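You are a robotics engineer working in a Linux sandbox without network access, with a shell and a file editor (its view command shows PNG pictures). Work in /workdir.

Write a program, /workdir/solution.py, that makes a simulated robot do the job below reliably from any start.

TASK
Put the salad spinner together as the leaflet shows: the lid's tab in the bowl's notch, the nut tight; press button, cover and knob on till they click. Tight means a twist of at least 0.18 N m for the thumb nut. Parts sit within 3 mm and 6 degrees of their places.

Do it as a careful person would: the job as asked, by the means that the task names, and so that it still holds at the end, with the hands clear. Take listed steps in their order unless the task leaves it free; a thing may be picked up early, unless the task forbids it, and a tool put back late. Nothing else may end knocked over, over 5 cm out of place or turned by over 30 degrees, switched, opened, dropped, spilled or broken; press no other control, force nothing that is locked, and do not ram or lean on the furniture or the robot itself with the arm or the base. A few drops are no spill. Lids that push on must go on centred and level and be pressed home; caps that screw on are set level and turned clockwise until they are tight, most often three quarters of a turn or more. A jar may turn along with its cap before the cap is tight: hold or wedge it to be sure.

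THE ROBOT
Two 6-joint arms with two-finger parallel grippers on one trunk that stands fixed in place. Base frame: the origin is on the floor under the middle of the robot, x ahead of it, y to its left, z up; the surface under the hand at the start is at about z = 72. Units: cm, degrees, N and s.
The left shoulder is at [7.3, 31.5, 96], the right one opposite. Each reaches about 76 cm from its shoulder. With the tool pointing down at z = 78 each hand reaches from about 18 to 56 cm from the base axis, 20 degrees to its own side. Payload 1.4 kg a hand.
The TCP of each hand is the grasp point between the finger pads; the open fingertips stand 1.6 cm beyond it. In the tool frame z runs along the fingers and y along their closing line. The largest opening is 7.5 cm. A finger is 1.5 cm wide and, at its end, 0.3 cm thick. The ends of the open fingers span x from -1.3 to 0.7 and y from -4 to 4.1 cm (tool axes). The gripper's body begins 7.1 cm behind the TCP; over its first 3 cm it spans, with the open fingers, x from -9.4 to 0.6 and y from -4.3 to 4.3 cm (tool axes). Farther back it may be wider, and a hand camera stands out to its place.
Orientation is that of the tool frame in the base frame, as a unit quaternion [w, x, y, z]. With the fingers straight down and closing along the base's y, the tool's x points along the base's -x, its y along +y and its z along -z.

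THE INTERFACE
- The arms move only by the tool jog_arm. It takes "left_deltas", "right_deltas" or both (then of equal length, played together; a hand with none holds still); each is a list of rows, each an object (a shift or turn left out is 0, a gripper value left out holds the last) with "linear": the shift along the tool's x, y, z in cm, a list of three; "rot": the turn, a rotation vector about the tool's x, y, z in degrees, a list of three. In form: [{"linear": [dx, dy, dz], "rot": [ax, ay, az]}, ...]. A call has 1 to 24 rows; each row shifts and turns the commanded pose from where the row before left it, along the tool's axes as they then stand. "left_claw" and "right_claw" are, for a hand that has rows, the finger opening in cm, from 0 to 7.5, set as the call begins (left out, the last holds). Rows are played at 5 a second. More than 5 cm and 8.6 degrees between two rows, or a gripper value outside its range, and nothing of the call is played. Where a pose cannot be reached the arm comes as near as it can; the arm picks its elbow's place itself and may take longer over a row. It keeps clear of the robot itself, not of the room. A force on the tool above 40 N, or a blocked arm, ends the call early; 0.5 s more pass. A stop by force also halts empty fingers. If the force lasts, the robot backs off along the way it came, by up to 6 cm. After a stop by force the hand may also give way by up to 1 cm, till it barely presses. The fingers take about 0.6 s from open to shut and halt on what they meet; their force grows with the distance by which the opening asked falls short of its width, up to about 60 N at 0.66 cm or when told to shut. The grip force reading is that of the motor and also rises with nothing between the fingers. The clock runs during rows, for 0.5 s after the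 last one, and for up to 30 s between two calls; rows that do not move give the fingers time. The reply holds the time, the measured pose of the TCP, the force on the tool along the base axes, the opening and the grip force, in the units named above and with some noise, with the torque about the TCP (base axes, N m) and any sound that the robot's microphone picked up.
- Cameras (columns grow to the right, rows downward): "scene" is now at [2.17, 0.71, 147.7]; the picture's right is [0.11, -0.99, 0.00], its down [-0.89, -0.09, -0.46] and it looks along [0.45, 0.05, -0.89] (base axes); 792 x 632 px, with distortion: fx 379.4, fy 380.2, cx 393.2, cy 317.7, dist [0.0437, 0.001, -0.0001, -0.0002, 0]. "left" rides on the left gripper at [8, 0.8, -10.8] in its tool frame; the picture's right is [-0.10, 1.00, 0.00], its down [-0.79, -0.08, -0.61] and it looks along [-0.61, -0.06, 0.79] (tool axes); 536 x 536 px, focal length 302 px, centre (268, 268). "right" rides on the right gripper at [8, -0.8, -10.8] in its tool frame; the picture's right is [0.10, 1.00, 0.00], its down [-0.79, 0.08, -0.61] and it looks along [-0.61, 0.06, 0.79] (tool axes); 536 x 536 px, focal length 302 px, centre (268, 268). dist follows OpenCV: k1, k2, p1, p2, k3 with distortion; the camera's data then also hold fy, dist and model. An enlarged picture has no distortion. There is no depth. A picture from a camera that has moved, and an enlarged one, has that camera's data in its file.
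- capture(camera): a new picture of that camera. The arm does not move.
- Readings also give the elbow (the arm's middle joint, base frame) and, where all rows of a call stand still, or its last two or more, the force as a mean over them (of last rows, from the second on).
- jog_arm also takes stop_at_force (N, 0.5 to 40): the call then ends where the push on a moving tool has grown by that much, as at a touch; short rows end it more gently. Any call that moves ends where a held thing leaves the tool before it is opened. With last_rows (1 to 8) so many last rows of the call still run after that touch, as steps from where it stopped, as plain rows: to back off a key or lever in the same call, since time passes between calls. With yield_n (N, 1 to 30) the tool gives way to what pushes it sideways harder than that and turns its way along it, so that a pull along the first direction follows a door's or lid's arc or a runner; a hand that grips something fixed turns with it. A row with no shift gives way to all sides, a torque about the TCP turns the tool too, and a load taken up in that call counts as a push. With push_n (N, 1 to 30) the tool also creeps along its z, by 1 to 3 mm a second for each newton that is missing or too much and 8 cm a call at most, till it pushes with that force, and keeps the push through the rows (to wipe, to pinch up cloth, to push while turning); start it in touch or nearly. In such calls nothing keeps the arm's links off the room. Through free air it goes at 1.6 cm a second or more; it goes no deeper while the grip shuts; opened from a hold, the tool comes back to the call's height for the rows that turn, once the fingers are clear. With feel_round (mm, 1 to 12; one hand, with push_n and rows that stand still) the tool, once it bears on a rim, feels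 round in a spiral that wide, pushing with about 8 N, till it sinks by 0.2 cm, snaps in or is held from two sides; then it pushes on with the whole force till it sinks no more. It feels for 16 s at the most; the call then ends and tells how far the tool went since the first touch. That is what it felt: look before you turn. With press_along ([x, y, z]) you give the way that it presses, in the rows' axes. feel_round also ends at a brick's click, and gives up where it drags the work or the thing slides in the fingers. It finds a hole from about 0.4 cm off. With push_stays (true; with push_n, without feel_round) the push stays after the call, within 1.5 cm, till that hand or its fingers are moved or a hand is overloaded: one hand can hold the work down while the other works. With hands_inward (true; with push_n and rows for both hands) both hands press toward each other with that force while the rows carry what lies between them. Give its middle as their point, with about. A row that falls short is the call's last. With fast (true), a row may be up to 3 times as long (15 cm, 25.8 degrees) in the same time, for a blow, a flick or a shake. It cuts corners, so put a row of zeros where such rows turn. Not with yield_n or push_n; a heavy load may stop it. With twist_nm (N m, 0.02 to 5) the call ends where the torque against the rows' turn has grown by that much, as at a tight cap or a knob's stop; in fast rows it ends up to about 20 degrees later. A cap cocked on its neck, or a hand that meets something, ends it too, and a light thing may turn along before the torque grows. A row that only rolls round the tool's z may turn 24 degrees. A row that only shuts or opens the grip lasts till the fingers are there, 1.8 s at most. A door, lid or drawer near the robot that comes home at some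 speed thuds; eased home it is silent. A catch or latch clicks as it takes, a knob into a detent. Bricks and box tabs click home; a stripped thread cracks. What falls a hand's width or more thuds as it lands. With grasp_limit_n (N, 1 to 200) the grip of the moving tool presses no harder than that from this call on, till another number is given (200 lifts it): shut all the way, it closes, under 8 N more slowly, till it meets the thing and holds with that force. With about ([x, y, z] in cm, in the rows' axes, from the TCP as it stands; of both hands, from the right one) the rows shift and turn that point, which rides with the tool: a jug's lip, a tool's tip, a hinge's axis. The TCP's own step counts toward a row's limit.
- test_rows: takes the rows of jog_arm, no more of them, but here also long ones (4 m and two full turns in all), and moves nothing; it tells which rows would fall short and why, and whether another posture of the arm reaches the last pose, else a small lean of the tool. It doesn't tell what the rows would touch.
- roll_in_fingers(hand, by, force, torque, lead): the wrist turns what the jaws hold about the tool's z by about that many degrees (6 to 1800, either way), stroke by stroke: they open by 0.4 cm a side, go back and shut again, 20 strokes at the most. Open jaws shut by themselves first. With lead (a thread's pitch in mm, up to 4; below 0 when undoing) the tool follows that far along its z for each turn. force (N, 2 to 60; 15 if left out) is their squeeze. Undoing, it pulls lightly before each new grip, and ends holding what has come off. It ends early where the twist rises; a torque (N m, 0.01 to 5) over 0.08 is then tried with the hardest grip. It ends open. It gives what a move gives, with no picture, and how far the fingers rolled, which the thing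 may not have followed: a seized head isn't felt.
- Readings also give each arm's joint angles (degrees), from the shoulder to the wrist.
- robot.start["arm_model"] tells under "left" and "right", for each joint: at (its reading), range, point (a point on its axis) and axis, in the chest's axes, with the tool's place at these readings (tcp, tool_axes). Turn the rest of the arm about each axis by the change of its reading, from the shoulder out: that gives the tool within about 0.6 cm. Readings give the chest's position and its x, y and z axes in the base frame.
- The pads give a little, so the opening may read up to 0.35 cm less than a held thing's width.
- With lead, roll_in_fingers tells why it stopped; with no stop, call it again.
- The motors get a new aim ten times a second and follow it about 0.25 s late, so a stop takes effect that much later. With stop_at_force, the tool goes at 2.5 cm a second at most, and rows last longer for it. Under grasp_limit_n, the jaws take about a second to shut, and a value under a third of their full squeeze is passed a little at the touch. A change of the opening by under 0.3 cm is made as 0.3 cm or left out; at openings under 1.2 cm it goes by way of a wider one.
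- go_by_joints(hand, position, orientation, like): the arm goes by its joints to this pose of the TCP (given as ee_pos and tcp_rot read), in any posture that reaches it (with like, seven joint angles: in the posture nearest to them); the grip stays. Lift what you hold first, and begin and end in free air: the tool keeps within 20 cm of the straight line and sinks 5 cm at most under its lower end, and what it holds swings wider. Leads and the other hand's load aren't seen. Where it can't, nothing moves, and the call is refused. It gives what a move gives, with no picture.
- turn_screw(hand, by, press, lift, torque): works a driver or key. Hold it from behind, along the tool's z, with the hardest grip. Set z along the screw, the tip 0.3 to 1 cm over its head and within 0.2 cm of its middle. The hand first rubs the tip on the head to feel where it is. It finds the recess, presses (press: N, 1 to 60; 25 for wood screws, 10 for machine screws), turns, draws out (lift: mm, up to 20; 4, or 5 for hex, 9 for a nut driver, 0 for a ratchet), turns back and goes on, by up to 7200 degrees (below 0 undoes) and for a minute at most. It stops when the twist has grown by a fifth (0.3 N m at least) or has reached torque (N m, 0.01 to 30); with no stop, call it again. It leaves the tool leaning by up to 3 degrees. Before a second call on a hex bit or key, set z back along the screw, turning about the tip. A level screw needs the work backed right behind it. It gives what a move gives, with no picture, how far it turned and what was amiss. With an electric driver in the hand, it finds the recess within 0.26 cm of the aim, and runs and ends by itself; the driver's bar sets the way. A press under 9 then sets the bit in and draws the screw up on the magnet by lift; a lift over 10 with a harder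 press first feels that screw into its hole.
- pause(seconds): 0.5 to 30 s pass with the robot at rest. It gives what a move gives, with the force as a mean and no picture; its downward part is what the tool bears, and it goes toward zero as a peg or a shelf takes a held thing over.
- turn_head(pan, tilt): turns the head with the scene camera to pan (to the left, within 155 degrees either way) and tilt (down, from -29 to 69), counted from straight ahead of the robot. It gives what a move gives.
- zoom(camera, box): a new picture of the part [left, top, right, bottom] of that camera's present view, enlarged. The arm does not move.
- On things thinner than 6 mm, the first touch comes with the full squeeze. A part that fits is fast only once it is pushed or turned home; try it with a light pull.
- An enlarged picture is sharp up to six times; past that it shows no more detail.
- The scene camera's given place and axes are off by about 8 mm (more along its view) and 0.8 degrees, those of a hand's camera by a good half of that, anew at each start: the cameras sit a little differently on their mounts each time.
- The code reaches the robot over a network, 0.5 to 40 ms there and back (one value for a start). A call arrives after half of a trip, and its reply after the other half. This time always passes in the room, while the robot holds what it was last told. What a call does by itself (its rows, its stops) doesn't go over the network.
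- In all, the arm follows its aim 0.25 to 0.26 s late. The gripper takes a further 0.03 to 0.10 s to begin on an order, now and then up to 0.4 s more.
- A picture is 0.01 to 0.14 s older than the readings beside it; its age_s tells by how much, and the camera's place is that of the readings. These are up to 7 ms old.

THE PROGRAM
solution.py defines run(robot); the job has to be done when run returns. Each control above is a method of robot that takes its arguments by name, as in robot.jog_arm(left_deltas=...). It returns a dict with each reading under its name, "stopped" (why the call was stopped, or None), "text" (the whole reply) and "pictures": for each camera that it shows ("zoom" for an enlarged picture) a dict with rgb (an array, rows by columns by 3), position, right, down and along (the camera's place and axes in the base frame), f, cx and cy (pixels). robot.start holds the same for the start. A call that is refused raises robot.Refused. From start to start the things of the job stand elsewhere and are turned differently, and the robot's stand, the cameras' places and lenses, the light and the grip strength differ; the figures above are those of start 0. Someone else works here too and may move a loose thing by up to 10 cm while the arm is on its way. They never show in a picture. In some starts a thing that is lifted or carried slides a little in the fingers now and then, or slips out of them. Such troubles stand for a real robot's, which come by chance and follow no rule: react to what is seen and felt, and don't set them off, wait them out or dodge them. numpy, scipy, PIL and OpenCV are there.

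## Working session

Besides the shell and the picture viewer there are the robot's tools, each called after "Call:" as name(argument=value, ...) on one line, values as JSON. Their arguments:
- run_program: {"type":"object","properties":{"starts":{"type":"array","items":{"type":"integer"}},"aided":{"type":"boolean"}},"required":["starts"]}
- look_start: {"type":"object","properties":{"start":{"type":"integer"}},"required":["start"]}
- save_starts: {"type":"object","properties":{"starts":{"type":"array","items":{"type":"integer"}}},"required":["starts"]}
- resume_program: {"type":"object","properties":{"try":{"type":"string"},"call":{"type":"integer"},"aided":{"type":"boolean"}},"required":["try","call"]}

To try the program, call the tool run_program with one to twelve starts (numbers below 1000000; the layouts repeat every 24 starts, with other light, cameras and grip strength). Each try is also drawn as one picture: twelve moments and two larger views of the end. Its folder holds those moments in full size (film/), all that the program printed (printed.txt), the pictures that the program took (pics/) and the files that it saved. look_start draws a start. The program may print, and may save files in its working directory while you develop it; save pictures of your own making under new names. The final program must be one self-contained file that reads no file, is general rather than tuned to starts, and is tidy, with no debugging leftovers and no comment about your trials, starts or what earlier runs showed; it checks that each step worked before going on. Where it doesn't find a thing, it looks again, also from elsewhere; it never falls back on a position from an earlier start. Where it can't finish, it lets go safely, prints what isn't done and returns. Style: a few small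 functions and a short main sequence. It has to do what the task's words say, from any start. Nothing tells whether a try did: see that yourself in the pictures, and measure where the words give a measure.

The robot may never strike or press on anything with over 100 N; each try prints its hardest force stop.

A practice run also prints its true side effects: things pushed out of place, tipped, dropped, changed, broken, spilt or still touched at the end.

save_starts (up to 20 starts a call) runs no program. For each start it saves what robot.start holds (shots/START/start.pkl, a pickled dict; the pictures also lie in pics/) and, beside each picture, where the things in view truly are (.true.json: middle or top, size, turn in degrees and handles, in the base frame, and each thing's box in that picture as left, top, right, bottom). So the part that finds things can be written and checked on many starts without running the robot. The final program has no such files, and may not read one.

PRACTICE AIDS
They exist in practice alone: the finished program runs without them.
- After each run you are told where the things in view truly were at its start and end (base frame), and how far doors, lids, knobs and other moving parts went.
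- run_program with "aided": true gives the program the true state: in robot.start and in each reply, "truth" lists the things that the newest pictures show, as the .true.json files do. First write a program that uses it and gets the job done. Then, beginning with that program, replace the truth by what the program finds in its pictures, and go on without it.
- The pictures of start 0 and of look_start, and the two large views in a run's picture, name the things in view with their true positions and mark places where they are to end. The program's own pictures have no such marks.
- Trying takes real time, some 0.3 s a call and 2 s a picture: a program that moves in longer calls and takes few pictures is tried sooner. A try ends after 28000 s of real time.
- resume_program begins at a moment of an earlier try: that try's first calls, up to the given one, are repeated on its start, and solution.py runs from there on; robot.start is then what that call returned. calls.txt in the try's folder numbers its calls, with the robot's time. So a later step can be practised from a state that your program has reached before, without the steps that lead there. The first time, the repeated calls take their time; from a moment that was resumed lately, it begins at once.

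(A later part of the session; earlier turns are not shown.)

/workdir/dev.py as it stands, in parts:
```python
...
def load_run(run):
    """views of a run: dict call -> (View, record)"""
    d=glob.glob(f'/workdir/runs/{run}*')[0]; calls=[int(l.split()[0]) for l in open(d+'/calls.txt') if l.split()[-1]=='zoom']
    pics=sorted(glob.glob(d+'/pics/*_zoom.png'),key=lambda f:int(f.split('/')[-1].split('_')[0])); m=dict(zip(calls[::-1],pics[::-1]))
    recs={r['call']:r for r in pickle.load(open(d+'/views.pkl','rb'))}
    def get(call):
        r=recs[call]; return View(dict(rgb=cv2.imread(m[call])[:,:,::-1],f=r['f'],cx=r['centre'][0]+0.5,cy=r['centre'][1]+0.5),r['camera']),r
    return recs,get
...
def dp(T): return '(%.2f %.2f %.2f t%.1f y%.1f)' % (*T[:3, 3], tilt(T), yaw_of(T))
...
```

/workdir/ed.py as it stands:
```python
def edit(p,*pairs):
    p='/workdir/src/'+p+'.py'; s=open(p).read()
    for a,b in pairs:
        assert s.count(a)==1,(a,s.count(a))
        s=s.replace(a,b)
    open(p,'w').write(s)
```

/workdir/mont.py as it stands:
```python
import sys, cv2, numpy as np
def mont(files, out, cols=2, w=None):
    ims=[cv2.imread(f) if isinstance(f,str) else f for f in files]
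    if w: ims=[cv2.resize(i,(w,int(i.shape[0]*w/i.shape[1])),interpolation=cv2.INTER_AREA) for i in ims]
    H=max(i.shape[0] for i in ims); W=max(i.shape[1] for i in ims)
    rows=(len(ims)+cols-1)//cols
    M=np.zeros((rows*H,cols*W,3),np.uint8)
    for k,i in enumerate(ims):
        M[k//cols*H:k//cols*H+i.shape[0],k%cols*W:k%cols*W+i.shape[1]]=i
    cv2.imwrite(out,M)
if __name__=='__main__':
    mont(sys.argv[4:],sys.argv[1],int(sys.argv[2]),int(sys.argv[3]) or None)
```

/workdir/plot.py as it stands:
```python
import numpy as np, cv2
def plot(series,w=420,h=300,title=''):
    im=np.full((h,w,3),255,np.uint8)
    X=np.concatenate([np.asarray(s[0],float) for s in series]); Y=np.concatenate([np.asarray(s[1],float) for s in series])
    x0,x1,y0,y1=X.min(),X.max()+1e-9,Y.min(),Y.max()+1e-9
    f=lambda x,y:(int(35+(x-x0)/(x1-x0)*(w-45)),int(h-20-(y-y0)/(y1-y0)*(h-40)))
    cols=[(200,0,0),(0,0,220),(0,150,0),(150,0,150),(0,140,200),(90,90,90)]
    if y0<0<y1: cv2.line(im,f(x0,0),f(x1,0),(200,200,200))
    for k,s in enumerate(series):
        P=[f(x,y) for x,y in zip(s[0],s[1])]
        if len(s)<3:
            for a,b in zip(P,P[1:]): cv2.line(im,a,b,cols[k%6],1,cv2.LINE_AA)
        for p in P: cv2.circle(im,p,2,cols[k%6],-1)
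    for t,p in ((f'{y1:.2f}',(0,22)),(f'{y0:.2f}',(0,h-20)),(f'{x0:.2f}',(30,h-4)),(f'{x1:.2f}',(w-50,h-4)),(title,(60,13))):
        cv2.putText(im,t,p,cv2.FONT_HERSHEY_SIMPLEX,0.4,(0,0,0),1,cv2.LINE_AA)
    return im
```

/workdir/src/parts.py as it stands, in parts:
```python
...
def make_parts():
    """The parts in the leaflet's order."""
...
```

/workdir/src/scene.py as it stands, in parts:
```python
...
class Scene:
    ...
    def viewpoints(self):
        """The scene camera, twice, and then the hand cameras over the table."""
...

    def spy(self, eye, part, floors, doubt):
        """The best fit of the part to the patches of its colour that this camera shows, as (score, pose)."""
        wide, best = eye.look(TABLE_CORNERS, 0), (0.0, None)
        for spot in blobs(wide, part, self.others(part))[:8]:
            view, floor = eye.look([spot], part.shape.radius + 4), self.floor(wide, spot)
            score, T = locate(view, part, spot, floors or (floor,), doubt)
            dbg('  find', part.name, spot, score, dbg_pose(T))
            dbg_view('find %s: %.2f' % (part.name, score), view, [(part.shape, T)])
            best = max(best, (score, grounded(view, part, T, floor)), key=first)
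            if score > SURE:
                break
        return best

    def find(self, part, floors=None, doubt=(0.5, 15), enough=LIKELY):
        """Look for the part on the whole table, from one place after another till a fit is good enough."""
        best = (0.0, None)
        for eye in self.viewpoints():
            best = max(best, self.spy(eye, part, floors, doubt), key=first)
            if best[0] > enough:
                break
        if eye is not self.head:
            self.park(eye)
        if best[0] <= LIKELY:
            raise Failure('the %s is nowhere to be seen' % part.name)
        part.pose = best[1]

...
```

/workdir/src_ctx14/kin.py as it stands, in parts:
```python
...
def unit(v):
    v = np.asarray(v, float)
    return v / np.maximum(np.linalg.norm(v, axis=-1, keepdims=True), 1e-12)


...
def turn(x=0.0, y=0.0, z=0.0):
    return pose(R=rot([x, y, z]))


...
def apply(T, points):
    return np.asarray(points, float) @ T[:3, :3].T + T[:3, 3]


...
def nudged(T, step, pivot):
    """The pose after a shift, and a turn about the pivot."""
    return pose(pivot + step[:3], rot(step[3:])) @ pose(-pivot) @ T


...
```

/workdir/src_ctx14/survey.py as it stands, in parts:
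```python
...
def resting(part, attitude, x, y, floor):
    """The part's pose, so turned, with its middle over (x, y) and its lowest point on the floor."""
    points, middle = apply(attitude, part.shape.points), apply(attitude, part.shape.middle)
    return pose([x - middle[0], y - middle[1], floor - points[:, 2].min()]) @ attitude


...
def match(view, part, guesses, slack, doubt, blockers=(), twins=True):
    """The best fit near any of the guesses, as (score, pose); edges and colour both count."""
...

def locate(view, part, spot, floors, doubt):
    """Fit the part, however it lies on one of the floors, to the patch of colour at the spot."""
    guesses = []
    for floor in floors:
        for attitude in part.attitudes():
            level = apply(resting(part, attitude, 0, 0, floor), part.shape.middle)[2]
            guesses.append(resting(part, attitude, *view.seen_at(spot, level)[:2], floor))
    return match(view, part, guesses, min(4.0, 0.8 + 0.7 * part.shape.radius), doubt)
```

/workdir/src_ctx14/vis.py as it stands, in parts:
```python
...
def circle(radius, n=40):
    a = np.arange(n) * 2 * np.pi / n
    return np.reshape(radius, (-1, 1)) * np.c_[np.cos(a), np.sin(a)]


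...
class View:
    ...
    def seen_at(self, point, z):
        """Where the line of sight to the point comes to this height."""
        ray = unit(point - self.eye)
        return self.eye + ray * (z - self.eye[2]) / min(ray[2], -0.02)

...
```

```bash
cd /workdir && python - <<'EOF'
from ed import edit
edit('survey',("""def locate(view, part, spot, floors, doubt):
    \"\"\"Fit the part, however it lies on one of the floors, to the patch of colour at the spot.\"\"\"
    guesses = []
    for floor in floors:
        for attitude in part.attitudes():
            level = apply(resting(part, attitude, 0, 0, floor), part.shape.middle)[2]
            guesses.append(resting(part, attitude, *view.seen_at(spot, level)[:2], floor))
    return match(view, part, guesses, min(4.0, 0.8 + 0.7 * part.shape.radius), doubt)
""","""def locate(view, part, spot, attitudes, floors, doubt):
    \"\"\"Fit the part, in one of the attitudes on one of the floors, to the patch of colour at the spot.\"\"\"
    guesses = []
    for floor in floors:
        for attitude in attitudes:
            level = apply(resting(part, attitude, 0, 0, floor), part.shape.middle)[2]
            guesses.append(resting(part, attitude, *view.seen_at(spot, level)[:2], floor))
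    return match(view, part, guesses, min(4.0, 0.8 + 0.7 * part.shape.radius), doubt)


def locate_fallen(view, part, spot):
    \"\"\"Fit a big part that may have fallen any way up, on the table or into the bowl: roughly, then ever better.\"\"\"
    attitudes = [turn(z=a) @ turn(y=angle) @ turn(z=-a) for angle in range(0, 181, 15)
                 for a in np.linspace(0, 360, int(24 * np.sin(np.radians(angle))) + 1, endpoint=False)]
    best = max((locate(view, part, spot, attitudes, [floor], (2, 15)) for floor in (72.5, 76, 79, 82)), key=first)
    for _ in range(3):
        pivot = apply(best[1], part.shape.middle)
        ray = unit(pivot - view.eye)
        guesses = [nudged(best[1] @ turn(z=spin), np.r_[way * ray, *lean, 0], pivot)
                   for spin in range(0, part.period or 1, 15) for way in (0, -3, 3) for lean in [(0, 0), *circle(8, 6)]]
        best = max(best, match(view, part, guesses, 2.5, (2, 15)), key=first)
    return best
"""))
edit('scene',("def spy(self, eye, part, floors, doubt):","def spy(self, eye, part, floors, doubt, fallen):"),
("""            score, T = locate(view, part, spot, floors or (floor,), doubt)
""","""            if fallen:
                score, T = locate_fallen(view, part, spot)
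            else:
                score, T = locate(view, part, spot, part.attitudes(), floors or (floor,), doubt)
"""),
("""        for eye in self.viewpoints():
            best = max(best, self.spy(eye, part, floors, doubt), key=first)
""","""        for looks, eye in enumerate(self.viewpoints()):
            best = max(best, self.spy(eye, part, floors, doubt, looks and part.big and not floors), key=first)
"""))
EOF
cat > an72.py <<'EOF'
from dev import *
parts=make_parts(); part=parts['basket']
recs,get=load_run('070_start184')
for c,spot in ((100,[60.3,-1.5,76]),(102,[60.3,-1.5,76]),(102,[58,-1.5,76]),(102,[62,1,76]),(102,[61,-3.5,76]),(110,[57,-6.3,76]),(114,[59.4,-6,76]),(124,[54.9,6.9,76]),(128,[63,4.8,76])):
    view,r=get(c); t=time.time(); s,T=locate_fallen(view,part,np.array(spot)); print(c,'%.2f'%s,dp(T),apply(T,part.shape.middle),'%.1f s'%(time.time()-t))
recs,get=load_run('064_start174'); part=parts['lid']
for c in (189,195,199,229):
    view,r=get(c); T0=r['items'][0][1]; spot=view.seen_at(T0[:3,3],73.8)+[1,-1,0]
    t=time.time(); s,T=locate_fallen(view,part,spot); print(c,r['name'],dp(T0),'%.2f'%s,dp(T),'%.1f s'%(time.time()-t))
# false fits: the lid on the bowl with the plate in it
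view,r=get(228); s,T=locate_fallen(view,part,view.seen_at(r['items'][0][1][:3,3],73.8)); print('false lid on plate %.2f'%s,dp(T))
view,r=get(229); s,T=locate_fallen(view,parts['drive plate'],view.seen_at(r['items'][0][1][:3,3],73.8)); print('false plate on lid %.2f'%s,dp(T))
view,r=get(121); print(r['name']); 
for n in ('drive plate','lid'):
    s,T=locate_fallen(view,parts[n],view.seen_at(r['items'][0][1][:3,3]+[0,0,7],73.8)); print('false',n,'on bowl %.2f'%s,dp(T))
EOF
python an72.py
```

```text
100 0.80 (56.49 -2.23 79.68 t63.1 y9.3) [55.2   0.8  81.35] 9.9 s
102 0.45 (49.16 2.94 80.71 t2.0 y-2.3) [49.21  2.82 84.4 ] 8.7 s
102 0.47 (48.55 2.63 81.80 t0.9 y4.8) [48.57  2.57 85.49] 9.8 s
102 0.80 (56.49 -2.23 79.68 t63.1 y-15.8) [55.2   0.8  81.35] 8.0 s
102 0.40 (55.81 -2.87 80.62 t112.1 y-2.2) [56.99  0.34 79.23] 6.8 s
110 0.57 (45.50 1.99 78.18 t75.0 y1.2) [48.3   4.2  79.14] 7.4 s
114 0.37 (57.64 1.04 80.73 t160.0 y18.4) [58.54  0.16 77.25] 5.6 s
124 0.43 (47.38 -4.06 88.75 t163.4 y-32.5) [47.43 -3.   85.21] 7.3 s
128 0.59 (55.97 4.71 77.14 t93.9 y-6.8) [57.24  1.25 76.89] 7.3 s
189 watch lid: 0.66 (54.68 -1.33 87.02 t12.4 y-99.9) 0.59 (55.89 -1.63 85.08 t165.6 y39.1) 10.4 s
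195 watch lid: 0.76 (54.76 -1.32 82.98 t4.2 y-89.8) 0.70 (54.78 -1.34 82.58 t175.8 y-16.9) 11.7 s
199 watch lid: 0.78 (52.27 0.85 85.20 t2.4 y-93.3) 0.77 (52.25 0.87 84.82 t177.6 y-178.7) 12.4 s
229 refind lid: 0.88 (57.75 20.87 73.84 t0.1 y-88.7) 0.85 (57.72 20.86 73.49 t180.0 y7.8) 13.1 s
false lid on plate 0.73 (55.43 -1.16 80.09 t179.9 y63.4)
false plate on lid 0.91 (50.65 18.16 83.09 t179.9 y105.1)
track basket: 0.80
false drive plate on bowl 0.77 (54.89 -1.35 80.02 t180.0 y-60.7)
false lid on bowl 0.72 (55.96 -1.43 80.12 t179.9 y7.4)
```

```bash
cd /workdir && ls && wc -l src/*.py
```

```text
an1.py
an10.py
an2.py
an20.py
an21.py
an22.py
an23.py
an24.py
an25.py
an26.py
an27.py
an28.py
an3.py
an30.py
an31.py
an32.py
an33.py
an34.py
an35.py
an36.py
an37.py
an38.py
an39.py
an4.py
an40.py
an41.py
an42.py
an43.sh
an44.py
an45.py
an46.py
an47.py
an48.py
an49.py
an5.py
an50.py
an51.py
an52.py
an53.py
an54.py
an6.py
an60.py
an61.py
an62.py
an63.py
an64.py
an65.py
an66.py
an67.py
an68.py
an69.py
an7.py
an70.py
an71.py
an72.py
an73.py
an8.py
an9.py
build.py
calib.py
calib2.py
calib3.py
calib_f.py
dev.py
e50.py
e51.py
e52.py
e53.py
ed.py
final_062.py
lg.sh
lint.py
log.txt
mont.py
mv.py
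pics
plot.py
runs
sheet.py
shots
show.py
sm.sh
solution.py
src
src_ctx10
src_ctx11
src_ctx12
src_ctx13
src_ctx14
src_ctx3
src_ctx6
src_ctx7
src_ctx8
src_ctx9
start0
v
   329 src/arm.py
   124 src/debug.py
    13 src/exp1.py
    32 src/exp2.py
    12 src/exp3.py
    25 src/exp4.py
    16 src/exp5.py
    11 src/exp_a.py
    22 src/exp_base.py
     6 src/exp_drop.py
    30 src/exp_ins.py
    11 src/exp_put.py
    12 src/exp_t.py
   488 src/job.py
   113 src/kin.py
    81 src/models.py
    26 src/params.py
   133 src/parts.py
   194 src/plan.py
   285 src/scene.py
   145 src/survey.py
   227 src/vis.py
  2335 total
```

```bash
cd /workdir && cat src/survey.py
```

```text
# ---------------------------------------------------------------- finding the parts

def likeness(view, colour):
    """Which pixels of the view have this colour."""
    hsv = cv2.cvtColor(view.smooth / 255, cv2.COLOR_RGB2HSV) * [0.5, 255, 1]
    hsv[..., 0] = (hsv[..., 0] + 20) % 180 - 20
    hsv[..., 2] /= np.median(hsv[..., 2])
    if colour == 'black':
        hsv[..., 1] *= np.minimum(2 * hsv[..., 2], 1)
    if colour in ('yellow', 'orange'):
        # Only their strength tells these from wood, so a pale picture is strengthened.
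        hsv[..., 1] *= 100 / np.clip(np.percentile(hsv[..., 1], 80), 80, 100)
    low, high = np.transpose(COLOURS[colour])
    return ((hsv > low) & (hsv < high)).all(2)


def silhouette(view, shape, T):
    mask = np.zeros(view.rgb.shape[:2], np.uint8)
    for corners in np.clip(view.project(apply(T, shape.triangles))[0], -3000, 3000).round().astype(np.int32):
        cv2.fillConvexPoly(mask, corners, 1)
    return mask


def blobs(view, part, known):
    """Places on the table with a patch of the part's colour and size, likeliest first."""
    if part.name == 'bowl':
        guesses = [pose([x, y, TABLE]) for x in (40, 52, 64) for y in range(-48, 49, 12)]
        fits = search(view, part.shape, guesses, 7, keep=8, doubt=(1.0, 0.5))
        return [view.seen_at(apply(T, part.shape.middle), TABLE + part.shape.middle[2]) for _, T in fits]
    if part.colour == 'white':
        mask = view.smooth.min(2) / np.median(view.smooth.max(2))
    else:
        mask = likeness(view, part.colour).astype(np.float32)
    for other in known:
        if other.colour == part.colour:
            mask[cv2.dilate(silhouette(view, other.shape, other.pose), np.ones((5, 5))) > 0] = np.median(mask)
    core, around, height = part.blob
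    x, y = np.mgrid[15:90:0.3, -78:78:0.3]
    grid = np.dstack([x, y, np.full_like(x, TABLE + height)])
    uv = view.project(grid)[0].astype(np.float32)
    plan = cv2.GaussianBlur(cv2.remap(mask, uv[..., 0], uv[..., 1], cv2.INTER_LINEAR), (0, 0), core / 0.6)
    ring = [np.roll(plan, shift, (0, 1)) for shift in circle(around / 0.3, 12).round().astype(int)]
    response = (plan - np.sort(ring, axis=0)[-3]) * (x > 23) * (x < (78 if part.big else 71))
    peaks = (response >= cv2.dilate(response, np.ones((int(around * 4) | 1,) * 2))) & (response > 0.08)
    return grid[peaks][np.argsort(-response[peaks])]


def resting(part, attitude, x, y, floor):
    """The part's pose, so turned, with its middle over (x, y) and its lowest point on the floor."""
    points, middle = apply(attitude, part.shape.points), apply(attitude, part.shape.middle)
    return pose([x - middle[0], y - middle[1], floor - points[:, 2].min()]) @ attitude


def grounded(view, part, T, floor):
    """A small part's distance is told better by the table under it than by its size."""
    ray = unit(apply(T, part.shape.middle) - view.eye)
    return T if part.big else pose(ray * (floor - apply(T, part.shape.points)[:, 2].min()) / ray[2]) @ T


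def overlap(view, part, T, liking, blockers):
    """How well the part's colour fills its silhouette and ends with it; 1 where colour tells nothing."""
    if part.big or part.colour == 'white':
        return 1.0
    inside = silhouette(view, part.shape, T)
    width = int(0.25 * view.f / view.project(T[:3, 3])[1]) + 2
    around = cv2.dilate(inside, np.ones((2 * width + 1,) * 2)) > 0
    for body, place in blockers:
        if isinstance(body, Hand):
            around &= silhouette(view, body, place) == 0
    inside, liking = (inside > 0) & around, liking & around
    return min(1.0, 0.25 + (inside & liking).sum() / max(1, (inside | liking).sum()))


def polish(view, shape, T, blockers, doubt):
    """Fit afresh from poses close by, since edges that lie close together are easily mistaken."""
    best = fit(view, shape, T, blockers, (3, 1.8), doubt)
    for _ in range(3):
        score, T = best
        pivot = apply(T, shape.middle)
        depth = view.project(pivot)[1]
        size = min(0.03 * shape.radius + 0.04, 8 * depth / view.f)
        ray = unit(pivot - view.eye) * min(depth / shape.radius, 3 * doubt[0] / size)
        axes = np.array([*view.camera[:3, :2].T, ray])
        shifts = np.r_[axes, -axes, 2 * axes[2:], -2 * axes[2:]] * size
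        turns = np.r_[axes[:2], -axes[:2]] * min(np.degrees(1.5 * size / shape.radius), doubt[len(doubt) // 2])
        for step in np.r_[np.c_[shifts, 0 * shifts], np.c_[0 * turns, turns]]:
            best = max(best, fit(view, shape, nudged(T, step, pivot), blockers, (4, 2.5, 1.8), doubt, 400), key=first)
        if best[0] < score + 0.02:
            break
    return best


def match(view, part, guesses, slack, doubt, blockers=(), twins=True):
    """The best fit near any of the guesses, as (score, pose); edges and colour both count."""
    liking = None if part.big else likeness(view, part.colour)
    fits = search(view, part.shape, guesses, slack, liking, blockers, 5 if part.big else 10, doubt)
    if not fits:
        return 0.0, guesses[0]
    T = max(fits, key=lambda item: item[0] * overlap(view, part, item[1], liking, blockers) * part.odds(item[1]))[1]
    if part.name == 'bowl':
        T = mark_turn(view, T)
    score, T = polish(view, part.shape, T, blockers, doubt)
    if twins and part.name in TWINS:
        twins = [T @ turn(z=a) for a in TWINS[part.name]]
        score, T = max((fit(view, part.shape, P, blockers, (6, 3, 1.8), doubt, 1500) for P in twins), key=first)
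    return score * max(overlap(view, part, T, liking, blockers), 0.8), T


def mark_turn(view, T):
    """Turn the bowl's pose so that its mark lies on the green triangle under the notch, if that shows."""
    x, z = np.mgrid[-1.4:1.41:0.1, 6.5:8.6:0.25].reshape(2, -1)
    inside = np.clip(((z - 7.1) * 0.9 / 1.75 - abs(x)) / 0.3 + 0.5, 0, 1)
    spins, lifts = np.mgrid[-180:180:0.2, -0.75:0.8:0.25].reshape(2, -1, 1)
    angles = np.radians(spins) + x / 9.6
    points = apply(T, np.dstack([9.6 * np.sin(angles), -9.6 * np.cos(angles), z + lifts]))
    uv = view.project(points)[0].astype(np.float32)
    green = cv2.remap(likeness(view, 'green').astype(np.float32), uv[..., 0], uv[..., 1], cv2.INTER_LINEAR)
    response = green @ (inside / inside.sum() - 1.5 * (1 - inside) / (1 - inside).sum())
    return T @ turn(z=spins[response.argmax(), 0]) if response.max() > 0.55 else T


def locate(view, part, spot, attitudes, floors, doubt):
    """Fit the part, in one of the attitudes on one of the floors, to the patch of colour at the spot."""
    guesses = []
    for floor in floors:
        for attitude in attitudes:
            level = apply(resting(part, attitude, 0, 0, floor), part.shape.middle)[2]
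            guesses.append(resting(part, attitude, *view.seen_at(spot, level)[:2], floor))
    return match(view, part, guesses, min(4.0, 0.8 + 0.7 * part.shape.radius), doubt)


def locate_fallen(view, part, spot):
    """Fit a big part that may have fallen any way up, on the table or into the bowl: roughly, then ever better."""
    attitudes = [turn(z=a) @ turn(y=angle) @ turn(z=-a) for angle in range(0, 181, 15)
                 for a in np.linspace(0, 360, int(24 * np.sin(np.radians(angle))) + 1, endpoint=False)]
    best = max((locate(view, part, spot, attitudes, [floor], (2, 15)) for floor in (72.5, 76, 79, 82)), key=first)
    for _ in range(3):
        pivot = apply(best[1], part.shape.middle)
        ray = unit(pivot - view.eye)
        guesses = [nudged(best[1] @ turn(z=spin), np.r_[way * ray, *lean, 0], pivot)
                   for spin in range(0, part.period or 1, 15) for way in (0, -3, 3) for lean in [(0, 0), *circle(8, 6)]]
        best = max(best, match(view, part, guesses, 2.5, (2, 15)), key=first)
    return best
```

```bash
cd /workdir && cat src/scene.py
```

```text
# ---------------------------------------------------------------- the scene

STAND = Shape(prism(oblong(50, 96), 74, 96, at=(-7, 0)))
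TABLE_CORNERS = (28, 64, TABLE), (28, -64, TABLE), (80, 0, TABLE)
# Shares of matching edges: enough to look no further, and enough if nothing fits better.
SURE, LIKELY = 0.68, 0.6
# Till the nut holds it down, the crank tips by its own weight.
TIPPED = [rise(0.67 * share) @ turn(y=17 * share) for share in (0, 0.5, 1)]
# Once pressed on, these count as pieces of the lid's shape.
ON_LID = ('button', 'cover')


def astray(T, seat):
    """How far a pose is from a seat: across and up in cm, and its tilt."""
    offset = inv(seat) @ T
    return np.array([np.linalg.norm(offset[:2, 3]), abs(offset[2, 3]), tilt(offset)])


class Scene:
    """The robot and the parts, as far as they are known."""

    def __init__(self, robot):
        self.robot, self.head, self.facing = robot, None, None
        self.arms = [Arm(robot, side) for side in SIDE]
        self.parts = make_parts()
        self.bowl, self.lid, self.crank = self.parts['bowl'], self.parts['lid'], self.parts['crank']
        self.bowl.placed = True
        dbg_begin(self)

    def others(self, part):
        return [other for other in self.parts.values() if other is not part and other.pose is not None]

    def blockers(self, part):
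        """What may hide some of the part: not the clear bowl, nor what lies under it or is a piece of the lid."""
        def hides(other):
            under = other.big and part.big and part.placed
            if other is self.bowl or other.placed and (under or other.name in ON_LID):
                return False
            return np.linalg.norm((other.pose - part.pose)[:2, 3]) < other.shape.radius + part.shape.radius + 6

        near = [(other.shape, other.pose) for other in self.others(part) if hides(other)]
        return near + [arm.blocker() for arm in self.arms if not arm.parked]

    # ------------------------------------------------------------ finding things

    def floor(self, view, spot):
        """The height of what the view shows at a spot: the lid, or else the table."""
        if self.lid.placed:
            centre = self.lid.pose[:3, 3]
            if np.linalg.norm((view.seen_at(spot, centre[2] + 1) - centre)[:2]) < 10:
                return centre[2]
        return TABLE + 0.4

    def viewpoints(self):
        """The scene camera, twice, and then the hand cameras over the table."""
        yield from (self.head, self.head)
        for arm in self.arms:
            for x, y, heading in ((34, 46, 30), (30, 30, 0), (34, 12, -30)):
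                self.travel(arm, hand_pose((x, y * SIDE[arm.side], 98), heading * SIDE[arm.side], 0))
                yield arm
            self.park(arm)

    def spy(self, eye, part, floors, doubt, fallen):
        """The best fit of the part to the patches of its colour that this camera shows, as (score, pose)."""
        wide, best = eye.look(TABLE_CORNERS, 0), (0.0, None)
        for spot in blobs(wide, part, self.others(part))[:8]:
            view, floor = eye.look([spot], part.shape.radius + 4), self.floor(wide, spot)
            if fallen:
                score, T = locate_fallen(view, part, spot)
            else:
                score, T = locate(view, part, spot, part.attitudes(), floors or (floor,), doubt)
            dbg('  find', part.name, spot, score, dbg_pose(T))
            dbg_view('find %s: %.2f' % (part.name, score), view, [(part.shape, T)])
            best = max(best, (score, grounded(view, part, T, floor)), key=first)
            if score > SURE:
                break
        return best

    def find(self, part, floors=None, doubt=(0.5, 15), enough=LIKELY):
        """Look for the part on the whole table, from one place after another till a fit is good enough."""
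        best = (0.0, None)
        for looks, eye in enumerate(self.viewpoints()):
            best = max(best, self.spy(eye, part, floors, doubt, looks and part.big and not floors), key=first)
            if best[0] > enough:
                break
        if eye is not self.head:
            self.park(eye)
        if best[0] <= LIKELY:
            raise Failure('the %s is nowhere to be seen' % part.name)
        part.pose = best[1]

    def refind(self, part):
        """Look for the part where it was last seen, and else everywhere."""
        view = self.head.look([part.middle()], part.shape.radius + 4)
        score, T = match(view, part, [part.pose], 2.0, (0.5, 8), self.blockers(part), False)
        dbg('  refind', part.name, score, dbg_pose(T))
        dbg_view('refind %s: %.2f' % (part.name, score), view, [(part.shape, T)])
        floor = part.points()[:, 2].min()
        if score > SURE:
            part.pose = grounded(view, part, T, floor if floor > 77 else TABLE + 0.4)
        else:
            self.find(part, enough=SURE)

    def survey(self):
        """Find all parts; the three big ones, which lie flat on boards, tell how the scene camera is off."""
        for arm in self.arms:
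            self.park(arm)
        self.head = Head(self.robot)
        big = [self.parts[name] for name in ('basket', 'drive plate', 'lid')]
        for part in big:
            self.find(part, (71.5, 73, 74.5), (2, 10))
        eye, up = self.head.pose[:3, 3], unit(np.median([part.pose[:3, 2] for part in big], axis=0))
        level = pose(eye, rot(np.degrees(np.cross(up, UP)))) @ pose(-eye)
        boards = np.array([(level @ part.pose)[2, 3] for part in big]) - [0, 1.02, 1.12]
        for thing in big + [self.head]:
            thing.pose = rise(BOARD - np.median(boards)) @ level @ thing.pose
        self.find(self.bowl, (TABLE,), (0.15, 0.3))
        self.facing = yaw_of(self.bowl.pose)
        for part in sorted(self.parts.values(), key=lambda part: -part.shape.radius):
            if not part.big:
                self.find(part)

    # ------------------------------------------------------------ following the spinner

    def track(self):
        """Follow the spinner, by its uppermost big part, if it has been shifted or turned."""
        top = [part for part in self.parts.values() if part.big and part.placed][-1]
        doubt = (1, 1, 0.03, 0.3, 0.3, 4)
        for slack, sweep, blockers in ((1.0, 20, self.blockers(top)), (12.0, 90, ())):
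            guesses = [top.pose @ turn(z=a) for a in (range(-sweep, sweep + 1, 5) if top is self.lid else [0])]
            view = self.head.look(top.points(), slack + 1.5)
            score, T = match(view, top, guesses, slack, doubt, blockers, top is not self.lid)
            if abs(T[2, 3] - top.pose[2, 3]) > 0.4:
                level = pose(view.seen_at(T[:3, 3], top.pose[2, 3])) @ turn(z=yaw_of(T))
                score, T = fit(view, top.shape, level, blockers, (6, 3, 1.8), doubt)
            dbg('  track', top.name, score, twist(top.pose, top.twin(T, top.pose)))
            dbg_view('track %s: %.2f' % (top.name, score), view, [(top.shape, T)], self.blockers(top))
            if score > 0.5:
                return self.follow(view, top, T)

    def follow(self, view, top, T):
        """Move all that is put together along with its uppermost big part; only the lid turns the rest."""
        spin = wrap(yaw_of(inv(top.pose) @ T), top.period or 1)
        shift = pose([*T[:2, 3], 0]) @ turn(z=spin * (top is self.lid)) @ pose([*-top.pose[:2, 3], 0])
        for part in self.parts.values():
            if part.placed:
                part.pose = shift @ part.pose
        if top is not self.lid:
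            top.pose = top.pose @ turn(z=spin)
            self.bowl.pose = mark_turn(view, self.bowl.pose)
            dbg('  mark', dbg_pose(self.bowl.pose))
        if self.crank.placed:
            self.track_crank(view)

    def track_crank(self, view):
        """The crank may turn along with the nut, and it rises as the nut comes down."""
        hub = self.parts['large gear'].pose @ pose(self.crank.seat)
        guesses = [hub @ turn(z=a) @ T for a in range(0, 360, 10) for T in TIPPED]
        score, T = match(view, self.crank, guesses, 0.5, (0.2, 5), self.blockers(self.crank))
        dbg('  crank', score, dbg_pose(T), astray(T, hub))
        if score > 0.5:
            self.crank.pose = T if tilt(T) > 3 else hub @ turn(z=yaw_of(inv(hub) @ T))

    def register(self, arm, part, wide, again=True):
        """Take the hand's bearings from the lid, or close to the knob from the crank. Gives its view of the part."""
        mark = self.crank if part.name == 'knob' and not wide else self.lid
        view = arm.look(part.points(), 20 if wide else 3.5 if mark is self.lid else 5)
        shape, blockers = mark.shape, self.blockers(mark)
        score, T = fit(view, shape, mark.pose, blockers, (12, 6, 3, 1.5), (0.5, 2) if wide else (0.2, 0.25))
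        if wide or score < 0.5:
            guesses = [mark.pose @ turn(z=a) for a in ((0, -8, 8) if wide else (0,))]
            score, T = max([(score, T)] + search(view, shape, guesses, 2.5, None, blockers, doubt=(1, 3)), key=first)
            score, T = polish(view, shape, T, blockers, (0.5, 2))
        dbg('  lid', score, twist(mark.pose, T))
        if score < 0.48 and again and not wide:
            self.register(arm, part, True)
            return self.register(arm, part, False, False)
        if score < 0.4:
            dbg_view('lost lid: %.2f' % score, view, [(shape, T)], blockers)
            raise Mishap('the %s is out of sight' % mark.name)
        arm.pin(T, mark.pose)
        return view.moved(mark.pose @ inv(T))

    # ------------------------------------------------------------ moving about

    def travel(self, arm, target):
        """Up, in front of the leaflet, across and down. Small parts, which roll if they drop, are carried low."""
        points, others = hand_points(7.5), self.others(arm.load)
        slope, stride = (2, 7) if arm.load and not arm.load.big else (0, 25)
        if arm.load:
            points = np.r_[points, np.pad(apply(arm.held, arm.load.shape.points), ((0, 0), (0, 1)))]
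        things = np.array([[*part.middle()[:2], part.shape.radius, part.points()[:, 2].max()] for part in others]
                          + [[0, 0, 999, BOARD if others else 90]])

        def raised(T):
            hand = apply(T, points[:, :3])
            gaps = np.linalg.norm(hand[:, None, :2] - things[:, :2], axis=2) - things[:, 2] - points[:, 3:]
            tops = (things[:, 3] - slope * np.maximum(gaps - 5, 0)).max(1)
            return arm.within(rise(max(0, *tops + 3 + points[:, 3] / 2 - hand[:, 2])) @ T, -52)

        def drawn(T):
            return raised(pose([min(0, 67 - apply(T, points[:, :3])[:, 0].max()), 0, 0]) @ T)

        ends = np.clip(arm.joints(np.array([drawn(arm.pose), drawn(target)])), LOW, HIGH)
        across = [drawn(arm.place(q)) for q in np.linspace(*ends, 2 + int(np.ptp(ends, axis=0).max() / stride))]
        near = np.linalg.norm((target - arm.pose)[:2, 3]) < 3
        arm.go(*([] if near else [raised(arm.pose), *across, raised(target)]), target)

    def park(self, arm):
        arm.unpin()
        self.travel(arm, arm.place(np.array([50 * SIDE[arm.side], 0, 0, -10, 0, 0])))
        arm.parked = True

    def seats(self, part):
        """The poses in which the part may go on: gears in mesh, the crank pointing outward."""
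        def spin(name):
            return yaw_of(inv(self.bowl.pose) @ self.parts[name].pose)

        spins = np.arange(0.0, 360, 30 if part.name == 'drive plate' else part.period or 15)
        if part.name == 'large gear':
            spins -= wrap(spin('small gear'), 30) / 2
        if part is self.crank:
            spins -= 90 * round(spin('large gear') / 90)
        return [self.parts[part.mate].pose @ pose(part.seat) @ turn(z=a) for a in spins]

    def seat(self, part, like):
        return min(self.seats(part), key=lambda T: abs(yaw_of(inv(like) @ T)))

    def spots(self, part):
        return free_spots(self.head.look(TABLE_CORNERS, 0), part, self.others(part))

    def planner(self, part, goals):
        things = [(other.shape, other.pose, WALLS.get(other.name)) for other in self.others(part)]
        return Planner(self.arms, part, goals, things + [(STAND, np.eye(4), None)], self.head.pose[:3, 3])

    def plan(self, part):
        """The move that takes the part to its seat, or first to where it can be taken better."""
        planner = self.planner(part, self.seats(part))
        move = planner.direct(part.pose)
        if not part.big and (not move or move.cost > 3):
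            move = planner.detour(part.pose, self.spots(part), move.cost if move else planner.plenty + 25) or move
        if not move:
            raise Mishap('it is out of reach')
        dbg('  plan', part.name, move.arm.side, 'home' if move.home else 'to ' + dbg_pose(move.goal), 'cost', move.cost, 'q', move.arm.joints(part.pose @ move.grip), move.arm.joints(move.goal @ move.grip), 'grip', move.grip[:3, 3])
        return move


# ---------------------------------------------------------------- getting to know the arms

def find_lens(arm):
    """The hand camera's pose in the tool frame, from the fingers that it shows, as (score, pose)."""
    tips = fingertips(7.5)
    view = arm.look(apply(arm.pose, tips.points), 1.5)
    score, T = search(view, tips, [arm.pose], 1.5, doubt=(0.5, 0.3))[0]
    dbg('  lens', score, twist(np.eye(4), inv(arm.pose) @ T))
    dbg_view('lens: %.2f' % score, view, [(tips, T)])
    return score, inv(T) @ arm.pose @ arm.lens


def learn_from(bowl, arm):
    """Correct the arm's offsets from the bowl, if its camera shows that clearly."""
    view = arm.look(bowl.points(), 5)
    score, T = search(view, bowl.shape, [bowl.pose], 5, blockers=[arm.blocker()], doubt=(3, 8))[0]
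    score, T = polish(view, bowl.shape, T, [arm.blocker()], (2, 5))
    dbg('  bowl', score, dbg_pose(T))
    dbg_view('bowl: %.2f' % score, view, [(bowl.shape, T)], [arm.blocker()])
    if score > 0.5:
        arm.learn(T, bowl.pose)


def calibrate(scene, arm):
    """Look at the fingers and the bowl from three sides. Gives whether the bowl was seen, and stood still."""
    arm.offsets, arm.doubt, before = np.zeros(9), arm.DOUBT, scene.bowl.pose
    way = unit(np.r_[before[:2, 3] - [6, 30 * SIDE[arm.side]], 0])
    heading, best = np.degrees(np.arctan2(way[1], way[0])), (0, arm.lens)
    for back, height, lean, swing in ((10, 22, 10, 0), (4, 20, 25, 15), (2, 18, 35, -15)):
        scene.travel(arm, arm.within(hand_pose(before[:3, 3] + height * UP - back * way, heading + swing, lean), -35))
        best = max(best, find_lens(arm), key=first)
        arm.lens = best[1]
        learn_from(scene.bowl, arm)
    scene.park(arm)
    scene.track()
    return arm.offsets.any() and astray(scene.bowl.pose, before)[0] < 0.5
```

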